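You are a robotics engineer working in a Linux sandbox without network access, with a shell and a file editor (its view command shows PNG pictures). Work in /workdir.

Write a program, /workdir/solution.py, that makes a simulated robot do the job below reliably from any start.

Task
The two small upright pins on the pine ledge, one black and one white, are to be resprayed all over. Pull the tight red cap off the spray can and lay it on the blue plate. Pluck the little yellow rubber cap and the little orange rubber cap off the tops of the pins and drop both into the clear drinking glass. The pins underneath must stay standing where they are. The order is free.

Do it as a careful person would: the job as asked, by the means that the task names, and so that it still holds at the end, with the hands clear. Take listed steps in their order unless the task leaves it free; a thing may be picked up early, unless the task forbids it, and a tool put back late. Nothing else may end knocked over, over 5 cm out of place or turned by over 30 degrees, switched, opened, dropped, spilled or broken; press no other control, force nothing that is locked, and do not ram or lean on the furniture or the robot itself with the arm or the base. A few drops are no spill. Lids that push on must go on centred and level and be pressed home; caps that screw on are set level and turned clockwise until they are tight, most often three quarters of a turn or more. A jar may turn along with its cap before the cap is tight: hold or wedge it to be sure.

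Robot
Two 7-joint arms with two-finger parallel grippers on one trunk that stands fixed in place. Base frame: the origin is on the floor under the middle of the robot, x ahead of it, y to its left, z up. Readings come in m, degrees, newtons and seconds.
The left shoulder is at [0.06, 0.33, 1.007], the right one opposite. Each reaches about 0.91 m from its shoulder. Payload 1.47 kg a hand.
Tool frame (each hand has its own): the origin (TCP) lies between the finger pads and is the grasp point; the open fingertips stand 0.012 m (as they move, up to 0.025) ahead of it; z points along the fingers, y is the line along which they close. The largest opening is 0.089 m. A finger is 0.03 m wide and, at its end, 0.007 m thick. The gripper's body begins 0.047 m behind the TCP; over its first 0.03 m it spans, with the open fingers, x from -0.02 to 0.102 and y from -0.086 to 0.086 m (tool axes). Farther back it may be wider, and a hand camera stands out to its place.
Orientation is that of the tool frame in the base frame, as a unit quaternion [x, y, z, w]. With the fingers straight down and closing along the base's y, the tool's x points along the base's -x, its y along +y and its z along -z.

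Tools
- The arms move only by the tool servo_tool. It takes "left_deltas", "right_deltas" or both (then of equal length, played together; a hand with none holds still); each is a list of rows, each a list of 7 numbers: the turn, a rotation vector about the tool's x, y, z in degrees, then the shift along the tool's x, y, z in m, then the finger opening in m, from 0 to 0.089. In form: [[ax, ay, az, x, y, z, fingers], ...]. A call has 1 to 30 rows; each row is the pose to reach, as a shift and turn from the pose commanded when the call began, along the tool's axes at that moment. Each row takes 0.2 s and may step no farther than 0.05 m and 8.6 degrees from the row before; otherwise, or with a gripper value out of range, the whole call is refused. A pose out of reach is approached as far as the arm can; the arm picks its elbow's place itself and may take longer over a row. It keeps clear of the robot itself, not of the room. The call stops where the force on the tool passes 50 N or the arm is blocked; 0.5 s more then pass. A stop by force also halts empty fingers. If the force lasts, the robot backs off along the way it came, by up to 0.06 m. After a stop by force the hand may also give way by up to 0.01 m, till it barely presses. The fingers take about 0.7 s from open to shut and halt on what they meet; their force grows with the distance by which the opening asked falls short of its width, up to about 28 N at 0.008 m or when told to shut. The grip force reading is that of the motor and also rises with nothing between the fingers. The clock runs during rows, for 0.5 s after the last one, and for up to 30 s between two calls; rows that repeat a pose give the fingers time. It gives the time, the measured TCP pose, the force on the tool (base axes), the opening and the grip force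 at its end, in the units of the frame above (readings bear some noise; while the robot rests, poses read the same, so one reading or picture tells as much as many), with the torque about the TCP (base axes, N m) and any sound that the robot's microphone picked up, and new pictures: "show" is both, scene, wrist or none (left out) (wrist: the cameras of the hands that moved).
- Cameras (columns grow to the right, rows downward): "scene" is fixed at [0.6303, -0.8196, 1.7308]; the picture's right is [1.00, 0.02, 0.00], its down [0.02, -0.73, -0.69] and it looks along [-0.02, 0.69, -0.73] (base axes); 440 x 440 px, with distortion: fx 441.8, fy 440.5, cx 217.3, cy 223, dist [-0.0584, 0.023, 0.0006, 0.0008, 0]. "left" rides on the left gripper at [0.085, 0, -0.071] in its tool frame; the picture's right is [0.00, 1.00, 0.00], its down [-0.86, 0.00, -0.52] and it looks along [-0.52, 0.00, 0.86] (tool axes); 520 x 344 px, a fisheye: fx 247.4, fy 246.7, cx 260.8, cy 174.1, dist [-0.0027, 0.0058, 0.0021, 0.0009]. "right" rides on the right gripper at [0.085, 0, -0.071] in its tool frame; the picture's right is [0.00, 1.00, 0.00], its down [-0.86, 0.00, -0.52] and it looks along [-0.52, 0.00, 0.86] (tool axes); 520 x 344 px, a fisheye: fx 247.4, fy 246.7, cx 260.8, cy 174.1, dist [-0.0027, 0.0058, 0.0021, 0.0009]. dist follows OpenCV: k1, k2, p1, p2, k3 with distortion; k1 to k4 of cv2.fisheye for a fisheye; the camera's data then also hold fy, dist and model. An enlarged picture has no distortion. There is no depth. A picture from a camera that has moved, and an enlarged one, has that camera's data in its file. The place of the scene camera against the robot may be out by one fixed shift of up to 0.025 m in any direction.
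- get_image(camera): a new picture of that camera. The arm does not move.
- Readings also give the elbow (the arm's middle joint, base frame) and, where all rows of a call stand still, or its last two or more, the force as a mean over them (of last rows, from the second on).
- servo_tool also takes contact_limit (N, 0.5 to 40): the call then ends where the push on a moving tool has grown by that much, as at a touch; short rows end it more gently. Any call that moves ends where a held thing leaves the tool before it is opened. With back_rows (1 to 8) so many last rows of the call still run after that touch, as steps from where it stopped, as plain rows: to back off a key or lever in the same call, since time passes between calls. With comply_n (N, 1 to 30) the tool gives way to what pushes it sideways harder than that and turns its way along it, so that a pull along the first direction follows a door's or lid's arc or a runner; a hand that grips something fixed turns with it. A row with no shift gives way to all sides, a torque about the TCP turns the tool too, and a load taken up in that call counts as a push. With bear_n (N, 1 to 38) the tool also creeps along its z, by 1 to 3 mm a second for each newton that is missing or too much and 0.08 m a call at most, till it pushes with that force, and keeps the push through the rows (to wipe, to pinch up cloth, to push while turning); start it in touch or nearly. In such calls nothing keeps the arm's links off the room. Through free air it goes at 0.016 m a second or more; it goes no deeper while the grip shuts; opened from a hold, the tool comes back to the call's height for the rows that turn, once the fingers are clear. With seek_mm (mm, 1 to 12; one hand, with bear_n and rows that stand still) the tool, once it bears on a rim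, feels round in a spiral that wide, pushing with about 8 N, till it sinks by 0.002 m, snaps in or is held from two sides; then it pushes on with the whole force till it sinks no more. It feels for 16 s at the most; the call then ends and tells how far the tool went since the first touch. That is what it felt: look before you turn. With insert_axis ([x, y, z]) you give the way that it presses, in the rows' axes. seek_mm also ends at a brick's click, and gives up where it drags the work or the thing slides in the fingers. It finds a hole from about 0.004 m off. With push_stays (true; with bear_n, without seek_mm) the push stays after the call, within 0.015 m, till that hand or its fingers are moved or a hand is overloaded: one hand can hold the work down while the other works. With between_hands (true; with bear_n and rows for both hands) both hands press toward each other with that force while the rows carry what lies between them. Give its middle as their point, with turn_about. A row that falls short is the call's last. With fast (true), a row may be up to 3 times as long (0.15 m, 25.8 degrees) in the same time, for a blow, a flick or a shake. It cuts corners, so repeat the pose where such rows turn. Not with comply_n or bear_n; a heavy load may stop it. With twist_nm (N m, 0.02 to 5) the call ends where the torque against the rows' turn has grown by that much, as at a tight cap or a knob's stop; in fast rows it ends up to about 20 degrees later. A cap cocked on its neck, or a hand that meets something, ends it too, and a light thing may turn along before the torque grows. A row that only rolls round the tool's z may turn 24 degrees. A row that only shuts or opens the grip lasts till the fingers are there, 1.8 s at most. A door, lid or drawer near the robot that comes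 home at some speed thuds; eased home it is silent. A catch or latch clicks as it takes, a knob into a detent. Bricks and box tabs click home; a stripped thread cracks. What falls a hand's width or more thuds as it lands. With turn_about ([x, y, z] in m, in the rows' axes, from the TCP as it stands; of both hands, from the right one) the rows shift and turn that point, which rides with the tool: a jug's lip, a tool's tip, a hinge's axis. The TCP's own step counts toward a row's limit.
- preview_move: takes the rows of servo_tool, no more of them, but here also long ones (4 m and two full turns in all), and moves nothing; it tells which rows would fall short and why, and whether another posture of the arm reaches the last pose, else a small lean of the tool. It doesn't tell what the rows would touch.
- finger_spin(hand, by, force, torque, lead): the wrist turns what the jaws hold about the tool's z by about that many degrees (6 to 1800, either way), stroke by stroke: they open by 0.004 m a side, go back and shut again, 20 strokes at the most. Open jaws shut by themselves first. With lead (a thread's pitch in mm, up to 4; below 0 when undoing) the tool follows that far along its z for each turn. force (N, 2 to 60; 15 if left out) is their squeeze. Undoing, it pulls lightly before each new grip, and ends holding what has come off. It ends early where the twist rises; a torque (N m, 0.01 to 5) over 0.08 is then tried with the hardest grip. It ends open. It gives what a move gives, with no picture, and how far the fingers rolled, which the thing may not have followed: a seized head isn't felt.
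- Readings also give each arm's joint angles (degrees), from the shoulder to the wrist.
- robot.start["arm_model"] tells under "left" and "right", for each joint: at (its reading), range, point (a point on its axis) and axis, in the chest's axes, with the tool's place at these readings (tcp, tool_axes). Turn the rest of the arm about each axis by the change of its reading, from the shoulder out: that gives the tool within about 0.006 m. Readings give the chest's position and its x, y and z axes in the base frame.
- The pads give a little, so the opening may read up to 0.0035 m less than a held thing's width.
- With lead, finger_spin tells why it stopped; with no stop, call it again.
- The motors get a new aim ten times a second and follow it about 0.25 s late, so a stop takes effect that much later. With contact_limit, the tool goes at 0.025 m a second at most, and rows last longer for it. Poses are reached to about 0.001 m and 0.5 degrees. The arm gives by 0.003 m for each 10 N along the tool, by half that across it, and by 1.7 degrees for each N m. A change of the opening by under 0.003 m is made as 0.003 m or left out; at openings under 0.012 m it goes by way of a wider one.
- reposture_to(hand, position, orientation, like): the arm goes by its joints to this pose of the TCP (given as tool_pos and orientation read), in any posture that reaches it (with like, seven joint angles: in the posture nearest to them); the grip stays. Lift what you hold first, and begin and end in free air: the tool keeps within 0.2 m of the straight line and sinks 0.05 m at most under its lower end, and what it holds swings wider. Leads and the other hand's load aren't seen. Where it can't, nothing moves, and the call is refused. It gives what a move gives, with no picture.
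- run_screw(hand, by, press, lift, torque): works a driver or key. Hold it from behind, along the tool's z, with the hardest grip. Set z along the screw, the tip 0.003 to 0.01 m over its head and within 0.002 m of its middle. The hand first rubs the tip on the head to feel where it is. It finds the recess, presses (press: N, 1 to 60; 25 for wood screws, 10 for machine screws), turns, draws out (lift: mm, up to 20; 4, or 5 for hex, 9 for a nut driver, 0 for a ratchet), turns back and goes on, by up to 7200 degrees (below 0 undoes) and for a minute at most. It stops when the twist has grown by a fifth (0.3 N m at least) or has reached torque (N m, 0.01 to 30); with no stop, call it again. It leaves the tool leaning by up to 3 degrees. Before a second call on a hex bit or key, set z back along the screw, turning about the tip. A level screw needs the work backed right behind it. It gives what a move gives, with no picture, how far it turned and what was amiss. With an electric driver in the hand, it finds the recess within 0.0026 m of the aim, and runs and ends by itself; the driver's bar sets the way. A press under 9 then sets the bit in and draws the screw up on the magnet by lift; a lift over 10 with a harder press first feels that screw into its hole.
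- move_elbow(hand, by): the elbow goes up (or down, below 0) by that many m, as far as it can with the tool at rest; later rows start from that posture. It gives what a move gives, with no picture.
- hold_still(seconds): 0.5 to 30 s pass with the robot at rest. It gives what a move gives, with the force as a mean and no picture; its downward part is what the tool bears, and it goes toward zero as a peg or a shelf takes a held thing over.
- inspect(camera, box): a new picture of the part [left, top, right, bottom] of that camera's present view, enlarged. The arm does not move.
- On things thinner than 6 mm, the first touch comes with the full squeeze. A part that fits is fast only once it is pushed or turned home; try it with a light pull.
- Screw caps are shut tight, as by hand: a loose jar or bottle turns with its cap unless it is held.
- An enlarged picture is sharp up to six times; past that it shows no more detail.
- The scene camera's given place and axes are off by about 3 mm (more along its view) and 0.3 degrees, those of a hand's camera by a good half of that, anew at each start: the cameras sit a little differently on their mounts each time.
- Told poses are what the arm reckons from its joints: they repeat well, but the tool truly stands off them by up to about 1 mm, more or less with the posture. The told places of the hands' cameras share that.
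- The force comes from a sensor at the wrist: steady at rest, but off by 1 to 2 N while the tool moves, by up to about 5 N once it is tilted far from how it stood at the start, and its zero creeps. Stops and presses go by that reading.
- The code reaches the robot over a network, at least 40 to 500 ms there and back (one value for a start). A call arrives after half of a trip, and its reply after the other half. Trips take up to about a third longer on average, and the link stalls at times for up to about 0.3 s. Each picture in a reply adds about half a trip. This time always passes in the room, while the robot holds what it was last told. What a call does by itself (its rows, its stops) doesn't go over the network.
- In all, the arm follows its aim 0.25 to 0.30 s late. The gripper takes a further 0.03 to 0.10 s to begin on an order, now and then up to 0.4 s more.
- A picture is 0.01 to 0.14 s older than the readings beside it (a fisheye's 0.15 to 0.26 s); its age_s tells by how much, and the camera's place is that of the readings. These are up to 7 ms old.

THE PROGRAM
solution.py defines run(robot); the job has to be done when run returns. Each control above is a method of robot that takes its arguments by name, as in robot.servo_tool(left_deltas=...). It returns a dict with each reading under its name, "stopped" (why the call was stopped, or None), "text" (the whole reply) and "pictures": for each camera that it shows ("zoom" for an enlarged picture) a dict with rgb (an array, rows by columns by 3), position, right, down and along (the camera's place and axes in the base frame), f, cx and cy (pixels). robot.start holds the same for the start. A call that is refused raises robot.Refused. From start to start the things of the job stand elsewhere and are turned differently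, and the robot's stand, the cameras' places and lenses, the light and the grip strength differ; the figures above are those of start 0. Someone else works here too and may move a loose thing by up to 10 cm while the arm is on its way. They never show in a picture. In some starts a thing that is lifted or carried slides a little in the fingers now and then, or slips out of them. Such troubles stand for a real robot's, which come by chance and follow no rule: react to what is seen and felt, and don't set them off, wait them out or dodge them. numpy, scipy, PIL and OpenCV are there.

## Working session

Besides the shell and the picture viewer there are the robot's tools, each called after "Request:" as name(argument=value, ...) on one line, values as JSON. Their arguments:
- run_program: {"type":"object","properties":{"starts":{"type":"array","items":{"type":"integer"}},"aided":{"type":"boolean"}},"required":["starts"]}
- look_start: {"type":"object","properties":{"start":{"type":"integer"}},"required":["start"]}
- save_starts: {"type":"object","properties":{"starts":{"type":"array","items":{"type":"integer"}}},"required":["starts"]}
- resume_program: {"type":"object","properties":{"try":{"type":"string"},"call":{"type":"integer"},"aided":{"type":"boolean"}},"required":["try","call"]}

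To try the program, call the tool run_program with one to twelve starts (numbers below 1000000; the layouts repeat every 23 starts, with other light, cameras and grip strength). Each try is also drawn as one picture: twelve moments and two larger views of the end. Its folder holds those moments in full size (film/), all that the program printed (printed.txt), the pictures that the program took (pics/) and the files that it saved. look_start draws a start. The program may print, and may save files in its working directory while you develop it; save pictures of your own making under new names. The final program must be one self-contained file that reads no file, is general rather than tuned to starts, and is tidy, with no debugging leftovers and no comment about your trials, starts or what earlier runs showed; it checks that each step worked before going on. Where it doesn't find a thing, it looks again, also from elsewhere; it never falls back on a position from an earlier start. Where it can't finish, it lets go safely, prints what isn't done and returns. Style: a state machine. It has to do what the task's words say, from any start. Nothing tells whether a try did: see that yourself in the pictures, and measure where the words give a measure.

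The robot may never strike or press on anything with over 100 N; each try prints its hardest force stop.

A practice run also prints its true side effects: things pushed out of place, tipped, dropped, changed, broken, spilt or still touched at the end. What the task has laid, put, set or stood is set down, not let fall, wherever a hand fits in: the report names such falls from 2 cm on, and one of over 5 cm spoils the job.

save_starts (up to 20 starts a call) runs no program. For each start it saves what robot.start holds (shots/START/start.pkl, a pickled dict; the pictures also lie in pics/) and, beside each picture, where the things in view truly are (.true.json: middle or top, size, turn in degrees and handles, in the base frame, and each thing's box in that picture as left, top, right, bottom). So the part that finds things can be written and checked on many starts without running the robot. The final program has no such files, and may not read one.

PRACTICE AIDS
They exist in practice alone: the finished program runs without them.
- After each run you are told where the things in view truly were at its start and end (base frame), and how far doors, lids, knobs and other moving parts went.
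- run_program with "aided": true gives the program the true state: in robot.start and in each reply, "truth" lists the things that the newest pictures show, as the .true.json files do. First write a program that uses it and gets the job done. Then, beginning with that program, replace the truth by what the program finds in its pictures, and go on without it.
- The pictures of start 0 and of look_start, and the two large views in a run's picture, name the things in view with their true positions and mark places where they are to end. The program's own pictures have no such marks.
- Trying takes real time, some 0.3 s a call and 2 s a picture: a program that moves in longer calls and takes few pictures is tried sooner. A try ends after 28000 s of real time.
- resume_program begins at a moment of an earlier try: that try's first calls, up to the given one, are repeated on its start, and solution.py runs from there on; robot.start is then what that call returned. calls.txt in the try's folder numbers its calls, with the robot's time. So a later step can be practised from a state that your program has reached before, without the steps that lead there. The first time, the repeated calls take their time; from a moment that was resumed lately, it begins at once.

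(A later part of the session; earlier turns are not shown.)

```bash
cd /workdir; ls -la . dev runs; cat dev/p0_head.py
```

```text
.:
total 44
drwxr-xr-x  7 agent agent 4096 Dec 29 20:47 .
drwxr-xr-x 22 root  root  4096 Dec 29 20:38 ..
drwxr-xr-x  2 agent agent 4096 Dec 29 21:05 dev
-rw-r--r--  1 agent agent  855 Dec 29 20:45 dump.py
drwxr-xr-x  2 agent agent 4096 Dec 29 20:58 pics
drwxr-xr-x  9 agent agent 4096 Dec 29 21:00 runs
drwxr-xr-x 34 agent agent 4096 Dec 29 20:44 shots
-rw-r--r--  1 agent agent 6174 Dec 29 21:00 solution.py
drwxr-xr-x  3 agent agent 4096 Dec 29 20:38 start0

dev:
total 80
drwxr-xr-x 2 agent agent  4096 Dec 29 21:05 .
drwxr-xr-x 7 agent agent  4096 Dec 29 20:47 ..
-rw-r--r-- 1 agent agent  1050 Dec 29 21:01 col.py
-rw-r--r-- 1 agent agent  2845 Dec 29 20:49 ctl.py
-rw-r--r-- 1 agent agent  1177 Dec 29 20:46 e1.py
-rw-r--r-- 1 agent agent   978 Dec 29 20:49 e2.py
-rw-r--r-- 1 agent agent  2745 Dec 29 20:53 e3.py
-rw-r--r-- 1 agent agent  1506 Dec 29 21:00 e4.py
-rw-r--r-- 1 agent agent  1531 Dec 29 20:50 gripgeo.py
-rw-r--r-- 1 agent agent  1823 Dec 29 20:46 kin.py
-rw-r--r-- 1 agent agent   503 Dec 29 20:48 mont.py
-rw-r--r-- 1 agent agent  1293 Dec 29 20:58 ov.py
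-rw-r--r-- 1 agent agent  1791 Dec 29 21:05 p0_head.py
-rw-r--r-- 1 agent agent 20992 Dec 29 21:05 p1_plan.py
-rw-r--r-- 1 agent agent  2494 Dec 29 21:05 t_plan.py

runs:
total 36
drwxr-xr-x 9 agent agent 4096 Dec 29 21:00 .
drwxr-xr-x 7 agent agent 4096 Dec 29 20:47 ..
drwxr-xr-x 4 agent agent 4096 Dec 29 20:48 003_start0
drwxr-xr-x 4 agent agent 4096 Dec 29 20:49 004_start0
drwxr-xr-x 4 agent agent 4096 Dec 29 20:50 005_start0
drwxr-xr-x 4 agent agent 4096 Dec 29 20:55 006_start0
drwxr-xr-x 4 agent agent 4096 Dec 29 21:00 007_start2
drwxr-xr-x 4 agent agent 4096 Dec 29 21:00 007_start8
drwxr-xr-x 4 agent agent 4096 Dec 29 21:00 007_start9
"""Uncap a spray can and two masking pins on a pine ledge.

The job is a state machine (class Job, at the end). It rests on three layers:
shapes and planning (where a hand fits and how it gets there), seeing (where
the things are in the hand cameras' pictures) and the hands (moving, gripping).

A pose is [x, y, z, heading, pitch]: the TCP in the base frame (m), then the
heading of the fingers and their dip below the level (degrees), camera on top.
"""
import itertools

import cv2
import numpy as np
from scipy import ndimage, sparse
from scipy.sparse.csgraph import dijkstra
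from scipy.spatial.transform import Rotation

# Sizes of the things, m.
LEDGE = 0.885                    # height of the ledge's top
CAN_RADIUS = 0.033
CAN_SHOULDER = LEDGE + 0.147     # the red cap's lower rim while it is on
CAN_TOP = LEDGE + 0.179          # the nozzle
LID_HEIGHT = 0.052               # the red cap is called the lid below
LID_TOP = CAN_SHOULDER + LID_HEIGHT
PIN_RADIUS = 0.012
PIN_TOP = LEDGE + 0.030
CAP_HEIGHT = 0.020               # a rubber cap
GLASS_RADIUS = 0.040
GLASS_TOP = LEDGE + 0.092
PLATE_RADIUS = 0.100
PLATE_WELL = LEDGE + 0.006
PLATE_TOP = LEDGE + 0.020
TUB_TOP = LEDGE + 0.100
REEL_HEIGHT, REEL_RADIUS = 1.425, 0.140

# The robot, m.
SIDE = {"left": 1, "right": -1}
SHOULDER = {hand: np.array([0.06, 0.33 * side, 1.007]) for hand, side in SIDE.items()}
ARM_LENGTH = 0.649               # shoulder to wrist, stretched
WRISTS = np.array([[-0.076 * np.cos(a), 0.076 * np.sin(a), -0.247]
                   for a in np.radians([-90, -60, -30, 0, 30, 60, 90])])
OPEN = 0.089
CAP_OPEN = 0.044                 # opening for a rubber cap

UP = np.array([0.0, 0.0, 1.0, 0.0, 0.0])


class Setback(Exception):
    """A step did not work; the job looks afresh and chooses again."""
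```

```bash
cd /workdir; cat dev/p1_plan.py
```

```text
# ---------------------------------------------------------------- shapes

def axes_of(poses):
    """The tool's axes (as columns) at one pose or many."""
    heading, pitch = np.radians(poses[..., 3]), np.radians(poses[..., 4])
    z = np.stack([np.cos(heading) * np.cos(pitch), np.sin(heading) * np.cos(pitch), -np.sin(pitch)], -1)
    y = np.stack([np.sin(heading), -np.cos(heading), np.zeros_like(heading)], -1)
    return np.stack([np.cross(y, z), y, z], -1)


def pose_at(point, held_at, heading, pitch):
    """The pose that brings the tool-frame point held_at onto point."""
    pose = np.array([*point, heading, pitch], float)
    pose[:3] -= axes_of(pose) @ held_at
    return pose


def point_at(pose, held_at):
    return pose[:3] + axes_of(pose) @ held_at


def backed(pose, distance):
    """The pose drawn back along the fingers."""
    return pose_at(pose[:3], [0, 0, distance], *pose[3:])


def along(poses, step=0.006, turn=3.0):
    """Evenly spaced poses on the straight lines through the given ones."""
    out = [poses[0][None]]
    for a, b in zip(poses[:-1], poses[1:]):
        count = max(np.linalg.norm(b[:3] - a[:3]) / step, np.linalg.norm(b[3:] - a[3:]) / turn, 1)
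        out.append(np.linspace(a, b, int(np.ceil(count)) + 1)[1:])
    return np.vstack(out)


def bearing(hand, place):
    """Heading from the hand's shoulder to a place."""
    dx, dy = np.asarray(place[:2]) - SHOULDER[hand][:2]
    return np.degrees(np.arctan2(dy, dx))


def spare_reach(hand, poses):
    """How much farther the arm could stretch at each pose."""
    wrists = poses[..., None, :3] + WRISTS @ np.swapaxes(axes_of(poses), -1, -2)
    return ARM_LENGTH - np.linalg.norm(wrists - SHOULDER[hand], axis=-1).min(-1)


class Solid:
    """A box, or a cylinder about its own z, swollen all round by pad."""

    def __init__(self, centre, half, axes=np.eye(3), pad=0.0, cylinder=False):
        self.centre, self.half = np.array(centre, float), np.array(half, float)
        self.axes, self.pad, self.cylinder = np.array(axes, float), pad, cylinder
        self.bound = np.linalg.norm(self.half) + pad
        self._skin = None

    def distance(self, points):
        out = np.abs((points - self.centre) @ self.axes)
        if self.cylinder:
            out = np.stack([np.hypot(out[..., 0], out[..., 1]), out[..., 2]], -1) - self.half[1:]
        else:
            out = out - self.half
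        return np.linalg.norm(np.maximum(out, 0), axis=-1) + np.minimum(out.max(-1), 0) - self.pad

    @property
    def skin(self):
        """Points on the surface, before it is swollen."""
        if self._skin is None:
            ticks = [np.linspace(-h, h, int(np.ceil(h / 0.007)) + 1) for h in self.half]
            points = np.array(list(itertools.product(*ticks)))
            points = points[np.isclose(np.abs(points), self.half).any(1)]
            if self.cylinder:
                flat = points[:, :2]
                flat *= (np.abs(flat).max(1) / (np.linalg.norm(flat, axis=1) + 1e-12))[:, None]
            self._skin = self.centre + points @ self.axes.T
        return self._skin

    def in_room(self, pose):
        """This solid of the tool frame, in the base frame."""
        axes = axes_of(pose)
        return Solid(point_at(pose, self.centre), self.half, axes @ self.axes, self.pad, self.cylinder)

    def in_tool(self, pose):
        """This solid of the base frame, in the tool frame."""
        back = axes_of(pose).T
        return Solid(back @ (self.centre - pose[:3]), self.half, back @ self.axes, self.pad, self.cylinder)


def block(low, high, pad=0.0):
    low, high = np.array(low, float), np.array(high, float)
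    return Solid((low + high) / 2, np.abs(high - low) / 2 - pad, pad=pad)


def post(place, radius, bottom, top):
    return Solid([*place[:2], (bottom + top) / 2], [radius, radius, (top - bottom) / 2], cylinder=True)


def rod(a, b, radius):
    a, b = np.array(a, float), np.array(b, float)
    axes = Rotation.align_vectors([b - a], [[0, 0, 1]])[0].as_matrix()
    return Solid((a + b) / 2, [0, 0, np.linalg.norm(b - a) / 2], axes, pad=radius)


def can_solids(place, capped):
    if capped:
        return [post(place, CAN_RADIUS, LEDGE, LID_TOP)]
    return [post(place, CAN_RADIUS, LEDGE, CAN_SHOULDER + 0.010), post(place, 0.018, CAN_SHOULDER, CAN_TOP)]


# The gripper's body, its camera and every place that the wrist may take, in the tool frame.
BODY = [block([-0.027, -0.052, -0.085], [0.030, 0.052, -0.047], 0.007),
        block([-0.033, -0.052, -0.120], [0.035, 0.052, -0.075], 0.007),
        block([-0.038, -0.050, -0.155], [0.038, 0.050, -0.110], 0.007),
        block([-0.0575, -0.022, -0.120], [-0.033, 0.022, -0.082]),
        Solid([0.0913, 0, -0.0823], [0.013] * 3, Rotation.from_rotvec([0, -0.546, 0]).as_matrix()),
        rod([0.033, 0, -0.125], [0.083, 0, -0.092], 0.006),
        rod([0, 0, -0.150], [0, 0, -0.255], 0.040)]
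BODY += [rod(wrist * [0.2, 0.2, 0.92], wrist, 0.044) for wrist in WRISTS]


def fingers(gap):
    tip = np.interp(gap, [0.024, 0.045, 0.066, OPEN], [0.026, 0.0235, 0.0195, 0.013])
    knuckle = np.array([0, np.interp(gap, [0.024, OPEN], [0.054, 0.078]),
                        np.interp(gap, [0.024, OPEN], [-0.046, -0.066])])
    parts = []
    for mirror in ([1, 1, 1], [1, -1, 1]):
        face = gap / 2
        parts += [block(np.multiply([-0.0155, face, tip - 0.040], mirror),
                        np.multiply([0.0155, face + 0.007, tip], mirror)),
                  block(np.multiply([-0.010, face + 0.007, tip - 0.048], mirror),
                        np.multiply([0.010, face + 0.014, tip - 0.009], mirror)),
                  rod(np.multiply([0, face + 0.010, tip - 0.048], mirror), knuckle * mirror, 0.011)]
    return parts


HANDS = {gap: BODY + fingers(gap) for gap in (0.024, CAP_OPEN, 2 * CAN_RADIUS, OPEN)}


def hand_solids(gap):
    return HANDS[min(HANDS, key=lambda known: abs(known - gap))]


def clearance(poses, parts, solids, enough=0.04):
    """The least room between the parts (tool frame) and the solids at each pose, up to enough."""
    poses = np.atleast_2d(poses)
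    origins, axes = poses[:, :3], axes_of(poses)
    room = np.full(len(poses), enough)
    centres = origins[:, None] + np.array([part.centre for part in parts]) @ axes.transpose(0, 2, 1)
    bounds = np.array([part.bound for part in parts])
    for solid in solids:
        rough = solid.distance(centres) - bounds
        for index in np.argsort(rough.min(0)):
            near = np.flatnonzero(rough[:, index] < np.maximum(room, 0))
            if len(near):
                points = origins[near, None] + parts[index].skin @ axes[near].transpose(0, 2, 1)
                room[near] = np.minimum(room[near], solid.distance(points).min(1) - parts[index].pad)
    return room


# -------------------------------------------------------------- planning

STAND_OFF = 0.09                 # a grasp is approached from this far, along the fingers
LEAST_ROOM = 0.004
LEAST_REACH = 0.008
CAP_HELD_AT = np.array([0.0, 0.0, 0.010])   # a rubber cap's middle in the tool frame
CAN_SHORT = 0.010                # the TCP stays this far short of the can's axis
LID_GRIP = 0.019                 # the TCP lies this far under the lid's top
LID_LIFT = 0.046                 # takes the lid's rim over the nozzle


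def rate(hand, paths, parts, solids):
    """The least room along each of the equally long paths; negative for those out of reach."""
    paths = np.array(paths)
    reachable = spare_reach(hand, paths).min(1) >= LEAST_REACH
    room = np.full(len(paths), -1.0)
    if reachable.any():
        flat = paths[reachable].reshape(-1, 5)
        room[reachable] = clearance(flat, parts, solids).reshape(-1, paths.shape[1]).min(1)
    return room


def approach(pose):
    return np.linspace(backed(pose, STAND_OFF), pose, 7)


def rise(pose, height):
    return np.linspace(pose, pose + height * UP, 4)


def merit(hand, poses, room, pitch, plenty=0.020):
    """Room counts most, then spare reach, then an easy turn of the wrist."""
    poses = np.array(poses)
    turn = np.abs(poses[:, 3] - [bearing(hand, pose) for pose in poses])
    value = (np.minimum(room, plenty) + 0.15 * np.minimum(spare_reach(hand, poses), 0.03)
             - 6e-5 * turn - 1.2e-4 * np.abs(poses[:, 4] - pitch))
    return np.where(room >= LEAST_ROOM, value, -np.inf)


def best(choices, values, what):
    if not len(values) or not np.isfinite(np.max(values)):
        raise Setback(f"no way to {what}")
    return choices[int(np.argmax(values))]


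def plan_cap_grasp(hand, middle, solids, on_pin):
    """A grasp of a rubber cap, on its pin or lying loose."""
    grasps = [pose_at(middle, CAP_HELD_AT, bearing(hand, middle) + turn, pitch)
              for turn in range(-50, 51, 10) for pitch in range(25, 71, 5)]
    if on_pin:
        grasps = [grasp - 0.003 * UP for grasp in grasps]
    else:
        lowest = [0.016 * np.sin(np.radians(g[4])) + 0.0155 * np.cos(np.radians(g[4])) for g in grasps]
        grasps = [g + max(LEDGE + 0.0055 + drop - middle[2], 0) * UP for g, drop in zip(grasps, lowest)]
    room = np.minimum(rate(hand, [approach(g) for g in grasps], hand_solids(CAP_OPEN), solids),
                      rate(hand, [rise(g, 0.03) for g in grasps], hand_solids(0.024), solids))
    return best(grasps, merit(hand, grasps, room, 42, plenty=0.012), "reach a rubber cap")


def plan_drop(hand, glass, held_at, solids):
    """Where to let go of a rubber cap, as low and as near the glass's middle as can be."""
    heading = bearing(hand, glass)
    outward = np.array([np.cos(np.radians(heading)), np.sin(np.radians(heading))])
    drops, losses = [], []
    for short, height, turn, pitch in itertools.product(
            (0, 0.006, 0.012), (0.033, 0.042), range(-45, 46, 9), range(15, 66, 6)):
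        drops.append(pose_at([*(glass - short * outward), GLASS_TOP + height], held_at, heading + turn, pitch))
        losses.append(0.35 * short + 0.6 * height)
    room = rate(hand, [rise(drop, 0.02) for drop in drops], hand_solids(CAP_OPEN), solids)
    return best(drops, merit(hand, drops, room, 35, plenty=0.014) - losses, "reach over the glass")


def can_grasp(place, height, heading, pitch):
    ahead = np.array([np.cos(np.radians(heading)), np.sin(np.radians(heading))])
    return np.array([*(place - CAN_SHORT * ahead), height, heading, pitch])


def can_grasps(hand, place, turns, solids, top):
    """Grasps of the can's body and the room that each has; the can reaches up to top."""
    grasps = np.array([can_grasp(place, LEDGE + height, bearing(hand, place) + turn, pitch)
                       for height in (0.055, 0.08, 0.10, 0.115, 0.127)
                       for turn in turns for pitch in (6, 12, 17, 22, 26)])
    return grasps, can_grasp_room(hand, place, grasps, solids, top)


def can_grasp_room(hand, place, grasps, solids, top):
    room = rate(hand, [approach(grasp) for grasp in grasps], hand_solids(OPEN), solids)
    by_can = clearance(grasps, BODY, [post(place, CAN_RADIUS, LEDGE, top)])
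    return np.where(by_can >= 0.002, room, -1.0)


def plan_uncapping(place, solids):
    """The left hand's hold on the can and the right hand's grasp of its lid, with their merit."""
    top = [*place, LID_TOP - LID_GRIP]
    pulls = np.array([pose_at(top, [0, 0, 0.002], bearing("right", place) + turn, pitch)
                      for turn in range(-10, 71, 10) for pitch in (34, 42)])
    pull_paths = np.array([np.vstack([approach(pull), rise(pull, LID_LIFT)]) for pull in pulls])
    pull_room = rate("right", pull_paths, hand_solids(OPEN), solids)
    if pull_room.max() < LEAST_ROOM:
        return None, None, -np.inf
    holds, hold_room = can_grasps("left", place, range(-60, 21, 10), solids, LID_TOP + LID_LIFT + 0.02)
    hold_merit = merit("left", holds, hold_room, 12)
    pull_merit = merit("right", pulls, pull_room, 38)
    usable = np.flatnonzero(np.isfinite(pull_merit))
    found = None, None, -np.inf
    for index in np.argsort(-hold_merit)[:40]:
        if not hold_merit[index] + pull_merit.max() > found[2]:
            break
        other = [part.in_room(holds[index]) for part in hand_solids(2 * CAN_RADIUS)]
        apart = rate("right", pull_paths[usable], hand_solids(OPEN), other)
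        value = np.where(apart >= 0.012, hold_merit[index] + pull_merit[usable] + np.minimum(apart - 0.022, 0), -np.inf)
        if value.max() > found[2]:
            found = holds[index], pulls[usable[value.argmax()]], value.max()
    return found


def plan_can_move(hand, source, target, turn, solids, top):
    """Grasp and set-down poses that take the can from source to target, turned by about turn."""
    picks, pick_room = can_grasps(hand, source, range(-40, 41, 10), solids, top)
    picks, pick_room = picks[pick_room >= LEAST_ROOM], pick_room[pick_room >= LEAST_ROOM]
    pairs, values = [], []
    for extra in (0, -7, 7, -14, 14) if len(picks) else ():
        puts = np.array([can_grasp(target, pick[2], pick[3] + turn + extra, pick[4]) for pick in picks])
        put_room = can_grasp_room(hand, target, puts, solids, top)
        pairs += zip(picks, puts)
        values += list(merit(hand, picks, pick_room, 22) + merit(hand, puts, put_room, 22)
                       - 4e-4 * abs(extra) + 0.05 * picks[:, 2])
    return best(pairs, values, "move the can")


def route(hand, start, goal, gap, solids, load=(), hazard=None):
    """Poses from start to goal that keep clear of the solids.

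    The load (solids in the tool frame) travels low and, where it can, keeps
    off the places at which hazard(points) is above zero.
    """
    parts = hand_solids(gap)
    floor = min(start[2], goal[2]) - 1e-6

    def room_at(poses):
        room = clearance(poses, parts, solids)
        if load:
            room = np.minimum(room, clearance(poses, load, solids[1:]))
        return room

    need = min(0.008, room_at(np.array([start, goal])).min() - 0.001)
    reach = min(LEAST_REACH, spare_reach(hand, np.array([start, goal])).min() - 0.002)

    def toll(poses):
        """The cost of a metre of travel at each pose."""
        cost = np.full(len(poses), np.inf)
        open_ = (spare_reach(hand, poses) >= reach) & (poses[:, 2] >= floor) & (poses[:, 0] >= 0.36)
        if open_.any():
            poses = poses[open_]
            room = room_at(poses)
            price = 1 + 6 * ((0.04 - room) / 0.04) ** 2
            if load:
                price += 40 * (poses[:, 2] - floor) + hazard(poses[:, :3] + axes_of(poses) @ load[0].centre)
            cost[open_] = np.where(room >= need, price, np.inf)
        return cost

    def cost_of(path):
        poses = along(path)
        lengths = np.linalg.norm(np.diff(poses[:, :3], axis=0), axis=1) + 1e-9
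        tolls = toll(poses)
        return (lengths * (tolls[1:] + tolls[:-1])).sum() / 2

    direct = np.array([start, goal])
    length = np.linalg.norm(goal[:3] - start[:3])
    if cost_of(direct) <= 1.3 * length + 0.04:
        return direct

    for bulge in (0, 15, -12):
        path = lattice_path(start, goal, bulge, toll)
        if path is not None:
            path = straighten(path, cost_of)
            if np.isfinite(cost_of(path)):
                return path
    if np.isfinite(cost_of(direct)):
        return direct
    raise Setback(f"no free way for the {hand} hand")


def lattice_path(start, goal, bulge, toll, step=0.02):
    """The cheapest path over a lattice; the hand turns by degrees, dipping by bulge more midway."""
    last = np.round((goal[:3] - start[:3]) / step).astype(int)
    if not last.any():
        return None
    low, high = np.minimum(last, 0) - [9, 8, 1], np.maximum(last, 0) + [6, 8, 10]
    shape = tuple(high - low + 1)
    cells = np.indices(shape).reshape(3, -1).T + low
    gone, left = np.linalg.norm(cells, axis=1), np.linalg.norm(cells - last, axis=1)
    share = gone / (gone + left)
    poses = start + share[:, None] * (goal - start - [*(last * step), 0, 0])
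    poses[:, :3] += cells * step
    poses[:, 4] += bulge * np.sin(np.pi * share)
    tolls = np.concatenate([toll(chunk) for chunk in np.array_split(poses, len(poses) // 3000 + 1)])
    number = np.arange(len(poses)).reshape(shape)
    edges = []
    for move in itertools.product((-1, 0, 1), repeat=3):
        if move > (0, 0, 0):
            a = number[tuple(slice(max(-m, 0), n - max(m, 0)) for m, n in zip(move, shape))].ravel()
            b = number[tuple(slice(max(m, 0), n - max(-m, 0)) for m, n in zip(move, shape))].ravel()
            cost = (tolls[a] + tolls[b]) * np.linalg.norm(move)
            free = np.isfinite(cost)
            edges.append((cost[free], a[free], b[free]))
    cost, a, b = map(np.concatenate, zip(*edges))
    graph = sparse.csr_matrix((cost, (a, b)), shape=(len(poses),) * 2)
    first, node = number[tuple(-low)], number[tuple(last - low)]
    _, before = dijkstra(graph, directed=False, indices=first, return_predecessors=True)
    path = [node]
    while path[-1] != first:
        path.append(before[path[-1]])
        if path[-1] < 0:
            return None
    return poses[path[::-1]]


def straighten(path, cost_of):
    """Cut out the corners of a path wherever the short cut costs no more."""
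    costs = [cost_of(path[k:k + 2]) for k in range(len(path) - 1)]
    keep = [0]
    while keep[-1] < len(path) - 1:
        here = keep[-1]
        for there in range(len(path) - 1, here, -1):
            short = cost_of(path[[here, there]]) if there > here + 1 else 0
            if np.isfinite(short) and short <= 1.03 * sum(costs[here:there]):
                keep.append(there)
                break
    return path[keep]


class Room:
    """What is known of the ledge and the things on it."""

    def __init__(self):
        self.front = self.back = self.end = None    # the ledge's edges: x, x and y
        self.tubs = None                            # the row of tubs: front x, back x, right end y
        self.can = self.glass = self.plate = None   # places [x, y]
        self.capped = True
        self.lid = None                             # a Solid, once it lies somewhere
        self.pins = {}                              # colour of the cap: place
        self.caps = {}                              # colour: middle of a cap that stands or lies free

    def solids(self, *without):
        """Everything that a hand must keep clear of; the ledge comes first."""
        things = {"ledge": [block([self.front, self.end, LEDGE - 0.03], [self.back, 1.5, LEDGE])],
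                  "rack": [block([self.back, -1.5, LEDGE - 0.3], [self.back + 0.5, 1.5, 2.0]),
                           rod([self.back + 0.025, -1.5, REEL_HEIGHT], [self.back + 0.025, 1.5, REEL_HEIGHT],
                               REEL_RADIUS)]}
        if self.tubs is not None:
            near, far, end = self.tubs
            things["tubs"] = [block([near, end, LEDGE], [far, 1.5, TUB_TOP])]
        if self.can is not None:
            things["can"] = can_solids(self.can, self.capped)
        if self.glass is not None:
            things["glass"] = [post(self.glass, GLASS_RADIUS, LEDGE, GLASS_TOP)]
        if self.plate is not None:
            things["plate"] = [post(self.plate, PLATE_RADIUS, LEDGE, PLATE_TOP)]
        if self.lid is not None:
            things["lid"] = [self.lid]
        for colour, place in self.pins.items():
            things[colour + " pin"] = [post(place, PIN_RADIUS, LEDGE, PIN_TOP)]
        for colour, middle in self.caps.items():
            things[colour + " cap"] = [post(middle, PIN_RADIUS, middle[2] - 0.011, middle[2] + 0.011)]
        return [solid for name, solids in things.items() if name not in without for solid in solids]

    def inside(self, points):
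        """How far the points lie within the ledge's edges."""
        x, y = points[..., 0], points[..., 1]
        return np.minimum(np.minimum(x - self.front, self.back - x), y - self.end)

    def hazard(self, points):
        """How unwelcome it would be if something fell at these points."""
        risk = 6 * np.clip((0.08 - self.inside(points)) / 0.08, 0, 2)
        for place in self.pins.values():
            risk += 8 * np.clip((0.08 - np.linalg.norm(points[:, :2] - place, axis=1)) / 0.05, 0, 1)
        return risk

    def work_spots(self):
        """Free places for the can, those that both arms reach best coming first."""
        grid = np.array(list(itertools.product(np.arange(self.front + 0.05, self.back - 0.05, 0.025),
                                               np.arange(-0.25, 0.26, 0.02))))
        feet = np.c_[grid, np.full(len(grid), LEDGE + 0.01)]
        room = np.min([solid.distance(feet) for solid in self.solids("ledge", "can")], 0) - CAN_RADIUS
        stretch = np.max([np.linalg.norm(grid - shoulder[:2], axis=1) for shoulder in SHOULDER.values()], 0)
        loss = (np.maximum(stretch, 0.72) + 0.15 * np.linalg.norm(grid - self.can, axis=1)
                - 1.5 * np.minimum(room, 0.05))
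        order = np.argsort(loss)
        return grid[order[room[order] >= 0.018]]
```

```bash
cd /workdir; cat dev/t_plan.py; cat dev/ctl.py; cat dev/e3.py; cat dev/e4.py
```

```text
import json,time,sys
exec(open('dev/p0_head.py').read()+open('dev/p1_plan.py').read())
np.set_printoptions(precision=3,suppress=True,linewidth=170)
TUB1={0:.129,1:.115,2:.178,6:.089,8:.245,9:.283,10:.065,15:.109,16:.141,17:.363,18:.099,21:.112}
def room_of(s):
    T=json.load(open(f'shots/{s}/pics/000_scene.true.json'))['things']
    g=lambda n:sorted([np.array(t['centre']) for t in T if t['name']==n],key=lambda p:p[1])
    r=Room(); pins=g('plunger pin'); r.front=pins[0][0]-0.06; r.back=r.front+0.327
    t1=TUB1.get(s,pins[1][1]+0.255); r.end=t1-0.604; r.tubs=(r.front+0.02,r.front+0.152,t1-0.06)
    r.can=g('spray can')[0][:2]; r.glass=g('tumbler')[0][:2]; r.plate=g('side plate')[0][:2]
    r.pins={'orange':pins[0][:2],'yellow':pins[1][:2]}; r.caps={k:np.r_[v,0.925] for k,v in r.pins.items()}
    return r
if __name__=='__main__':
  for s in map(int,sys.argv[1:]):
    r=room_of(s); print('==',s,'can',r.can); t0=time.time()
    for col in('orange','yellow'):
        try:
            so=r.solids(col+' cap',col+' pin')
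            g=plan_cap_grasp('right',r.caps[col],so,True); rm=clearance(approach(g),hand_solids(CAP_OPEN),so).min()
            del r.caps[col]; d=plan_drop('right',r.glass,CAP_HELD_AT,r.solids())
            p=route('right',g+0.03*UP,d,0.024,r.solids(),[Solid(CAP_HELD_AT,[0,0,0],pad=0.015)],r.hazard)
            print(' ',col,g[3:],f'room {rm:.3f} drop',d,f'short {np.linalg.norm(point_at(d,CAP_HELD_AT)[:2]-r.glass):.3f} room {clearance(d,hand_solids(CAP_OPEN),r.solids())[0]:.3f} reach {spare_reach("right",d):.3f} n',len(p))
        except Setback as e: print('  !!',col,e); r.caps.pop(col,0)
    so=r.solids('can'); t1=time.time()
    h,p,v=plan_uncapping(r.can,so); print('  in place',h,p,round(v,4),f'{time.time()-t1:.1f}s')
    if not np.isfinite(v):
        for k,sp in enumerate(r.work_spots()[:8]):
            h,p,v=plan_uncapping(sp,so)
            if np.isfinite(v): print('  spot',k,sp,h,p,round(v,4)); break
        else: print('  !! no spot'); continue
        try:
            a,b=plan_can_move('left',r.can,sp,0,so,LID_TOP)
            pa=route('left',a+0.008*UP,b+0.008*UP,0.066,so,[x.in_tool(a) for x in can_solids(r.can,True)],r.hazard)
            print('  move',a,b,'room',can_grasp_room('left',r.can,a[None],so,LID_TOP),can_grasp_room('left',sp,b[None],so,LID_TOP),'reach',round(spare_reach('left',a),3),'n',len(pa),'lift',round(pa[:,2].max()-a[2],3))
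        except Setback as e: print('  !!',e)
    print(f'  {time.time()-t0:.1f}s')
import pickle
np.set_printoptions(precision=4,suppress=True,linewidth=160)
class Ctl:
    def __init__(s,robot):
        s.r=robot; s.st=dict(robot.start); s.grip={h:min(0.089,s.st[h+'_finger_gap']) for h in('left','right')}
        s.truth=s.st.get('truth')
    def upd(s,r,tag=''):
        s.st.update(r)
        if tag: print('--',tag,'\n',r['text'])
        return r
    def pose(s,h):
        return np.array(s.st[h+'_tool_pos']),Rot.from_quat(s.st[h+'_orientation']).as_matrix()
    def rows(s,h,p,R,g,step=0.03,hold=0):
        p0,R0=s.pose(h)
        d=R0.T@(np.array(p)-p0); rv=Rot.from_matrix(R0.T@R).as_rotvec(degrees=True)
        n=int(max(1,np.ceil(np.linalg.norm(d)/step),np.ceil(np.linalg.norm(rv)/8)))
        n=min(n,30-hold)
        rows=[[*map(float,rv*k/n),*map(float,d*k/n),g] for k in range(1,n+1)]
        return rows+[rows[-1]]*hold
    def move(s,h,p,R,g=None,step=0.03,hold=0,tag='',**kw):
        if g is not None: s.grip[h]=g
        r=s.upd(s.r.servo_tool(**{h+'_deltas':s.rows(h,p,R,s.grip[h],step,hold)},**kw),tag)
        s.brief(h,p); return r
    def brief(s,h,p=None):
        st=s.st
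        print(f"t={st['clock']:.1f} {h} pos",np.array(st[h+'_tool_pos']),'err',None if p is None else np.round((np.array(st[h+'_tool_pos'])-p)*1000,1),'F',st[h+'_contact_force'],'T',st[h+'_wrist_torque'],'gap',st[h+'_finger_gap'],'gf',st[h+'_grasp_force'],'q',st[h+'_joint angles'],'stop',st['stopped'])
    def fingers(s,h,g,n=1,tag=''):
        s.grip[h]=g
        r=s.upd(s.r.servo_tool(**{h+'_deltas':[[0,0,0,0,0,0,g]]*n}),tag); s.brief(h); return r
    def post(s,h,p,R,like=None,tag=''):
        kw={} if like is None else {'like':[float(x) for x in like]}
        r=s.upd(s.r.reposture_to(hand=h,position=[float(x) for x in p],orientation=[float(x) for x in Rot.from_matrix(R).as_quat()],**kw),tag)
        s.brief(h,p); return r
    def pic(s,c):
        return s.upd(s.r.get_image(camera=c))['pictures'][c]
    def zoom(s,c,p,half):
        pic=s.st['pictures'].get(c) or s.pic(c)
        u,v=project(pic,np.array([p]))[0]
        H,W=pic['rgb'].shape[:2]; u=np.clip(u,half,W-half); v=np.clip(v,half,H-half)
        return s.r.inspect(camera=c,box=[int(u-half),int(v-half),int(u+half),int(v+half)])
def project(c,P):
    d=np.asarray(P,float)-np.asarray(c['position']); x=d@np.asarray(c['right']); y=d@np.asarray(c['down']); z=d@np.asarray(c['along'])
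    k=c.get('dist'); fy=c.get('fy',c['f'])
    if c.get('model')=='fisheye':
        r=np.hypot(x,y)+1e-12; t=np.arctan2(r,z); t2=t*t
        sc=t*(1+t2*(k[0]+t2*(k[1]+t2*(k[2]+t2*k[3]))))/r; a,b=x*sc,y*sc
    else:
        a,b=x/z,y/z
        if c.get('model')=='radial':
            r2=a*a+b*b; g=1+r2*(k[0]+r2*(k[1]+r2*k[4]))
            a,b=a*g+2*k[2]*a*b+k[3]*(r2+2*a*a),b*g+k[2]*(r2+2*b*b)+2*k[3]*a*b
    return np.stack([c['cx']+c['f']*a,c['cy']+fy*b],-1)
def run(robot):
    c=Ctl(robot)
    A={h:Arm(robot.start,h) for h in('left','right')}
    T={t['name']:t for t in robot.start['truth']}
    def post(h,p,R,seed=[0,0,0,100,0,10,0],tag=''):
        q,e=A[h].ik(np.array(p),R,np.radians(seed)); print('ik',np.degrees(q),e)
        return c.post(h,p,R,np.degrees(q),tag)
    def tr():
        r=c.upd(robot.get_image(camera='scene'))
        for t in r['truth']:
            if t['name'] in('spray can','lid','spline reel'): print('   T',t)
    post('right',[0.55,-0.30,1.22],tool(10,25))
    post('left',[0.55,0.25,1.22],tool(-15,25))
    tr()
    can=np.array(T['spray can']['centre']); az=np.degrees(np.arctan2(can[1]-0.33,can[0]-0.06))
    R=tool(az,25); h=np.array([np.cos(np.radians(az)),np.sin(np.radians(az)),0])
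    G=np.r_[can[:2],1.006]-0.008*h
    c.move('left',G-0.10*h+[0,0,0.06],R,0.089,show='wrist')
    c.move('left',G-0.05*h+[0,0,0.005],R,0.089)
    c.move('left',G,R,0.089,contact_limit=6,show='both')
    c.fingers('left',0.05,2)
    c.move('left',G+[0,0,0.12],R,hold=2,show='both'); tr()
    R2=tool(-65,25); W=np.array([0.62,0.03,1.12])
    c.move('left',W,R2,hold=2,show='both'); tr()
    h2=np.array([np.cos(np.radians(-65)),np.sin(np.radians(-65)),0])
    top=W+0.008*h2+[0,0,1.084-1.006]
    RR=tool(70,38); GR=top-[0,0,0.02]
    c.move('right',GR-RR[:,2]*0.09,RR,0.089,show='both')
    c.zoom('right',GR,60)
    c.move('right',GR,RR,0.089,contact_limit=6,show='both',tag='at cap')
    c.fingers('right',0.05,2,tag='grip cap')
    c.zoom('scene',GR,70)
    for k in range(1,13):
        c.move('right',GR+[0,0,0.003*k],RR,hold=2); c.brief('left')
        if k>3 and abs(c.st['right_contact_force'][2])<2: break
    tr(); c.zoom('scene',GR,70)
    hr=np.array([np.cos(np.radians(70)),np.sin(np.radians(70)),0])
    c.move('right',GR+[0,0,0.045]-hr*0.012,RR,contact_limit=6,show='both')
    c.move('right',GR+[0,0,0.05]-hr*0.12,RR,contact_limit=6,show='both'); tr()
    c.zoom('scene',GR,60); c.zoom('right',top,50)
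    c.pic('left'); c.zoom('left',np.array(c.st['right_tool_pos']),70)
    pl=np.array(T['side plate']['centre']); RP=tool(np.degrees(np.arctan2(pl[1]+0.33,pl[0]-0.06)),38)
    c.move('right',[pl[0]-0.05,pl[1],1.08],RP,show='both')
    c.move('right',[pl[0],pl[1],0.95],RP)
    c.move('right',[pl[0],pl[1],0.90],RP,contact_limit=3,show='both',tag='lay'); tr()
    c.fingers('right',0.089,2)
    c.move('right',np.array(c.st['right_tool_pos'])-RP[:,2]*0.12+[0,0,0.03],RP,show='both'); tr()
    c.move('left',G+[0,0,0.12],R)
    c.move('left',G+[0,0,0.015],R)
    c.move('left',G-[0,0,0.01],R,contact_limit=4,tag='set')
    c.fingers('left',0.089,2)
    c.move('left',G-0.05*h+[0,0,0.005],R,0.089)
    c.move('left',G-0.15*h+[0,0,0.1],R,0.089,show='both'); tr()
def run(robot):
    c=Ctl(robot)
    def path(h,P,step=0.04):
        P=np.array(P,float); S=[]
        for a,b in zip(P[:-1],P[1:]):
            n=int(np.ceil(max(np.linalg.norm(b[:3]-a[:3])/step,np.linalg.norm(b[3:]-a[3:])/8,1)))
            S+=[a+(b-a)*k/n for k in range(1,n+1)]
        for i in range(0,len(S),30):
            p0,R0=c.pose(h)
            rows=[[*Rot.from_matrix(R0.T@tool(*s[3:])).as_rotvec(degrees=True),*(R0.T@(s[:3]-p0)),0.089] for s in S[i:i+30]]
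            c.upd(robot.servo_tool(**{h+'_deltas':[[float(x) for x in r] for r in rows]})); c.brief(h,S[i:i+30][-1][:3])
    out={'truth':robot.start['truth'],'pics':[]}
    for h,sg in(('right',-1),('left',1)):
        m=robot.start['arm_model'][h]; az=180*np.sign(m['at'][6]*m['axis'][6][2])
        p,_=c.pose(h)
        path(h,[[*p,az,90],[0.38,sg*0.27,1.22,-sg*10,90],[0.48,sg*0.25,1.22,-sg*12,30]])
    for h in('right','left'):
        robot.hold_still(seconds=0.5)
        r=robot.get_image(camera=h); out['pics'].append((h,r['pictures'][h],r['truth']))
    T={t['name']:t for t in robot.start['truth']}
    c.st['pictures']={h:p for h,p,_ in out['pics']}
    for n,half in(('tumbler',50),):
        r=c.zoom('right',T[n]['centre'],half); out['pics'].append(('zoom',r['pictures']['zoom'],r['truth']))
    P=np.mean([t['centre'] for t in robot.start['truth'] if t['name']=='plunger pin'],0)
    r=c.zoom('right',P,50); out['pics'].append(('zoom',r['pictures']['zoom'],r['truth']))
    pickle.dump(out,open('survey.pkl','wb'))
```

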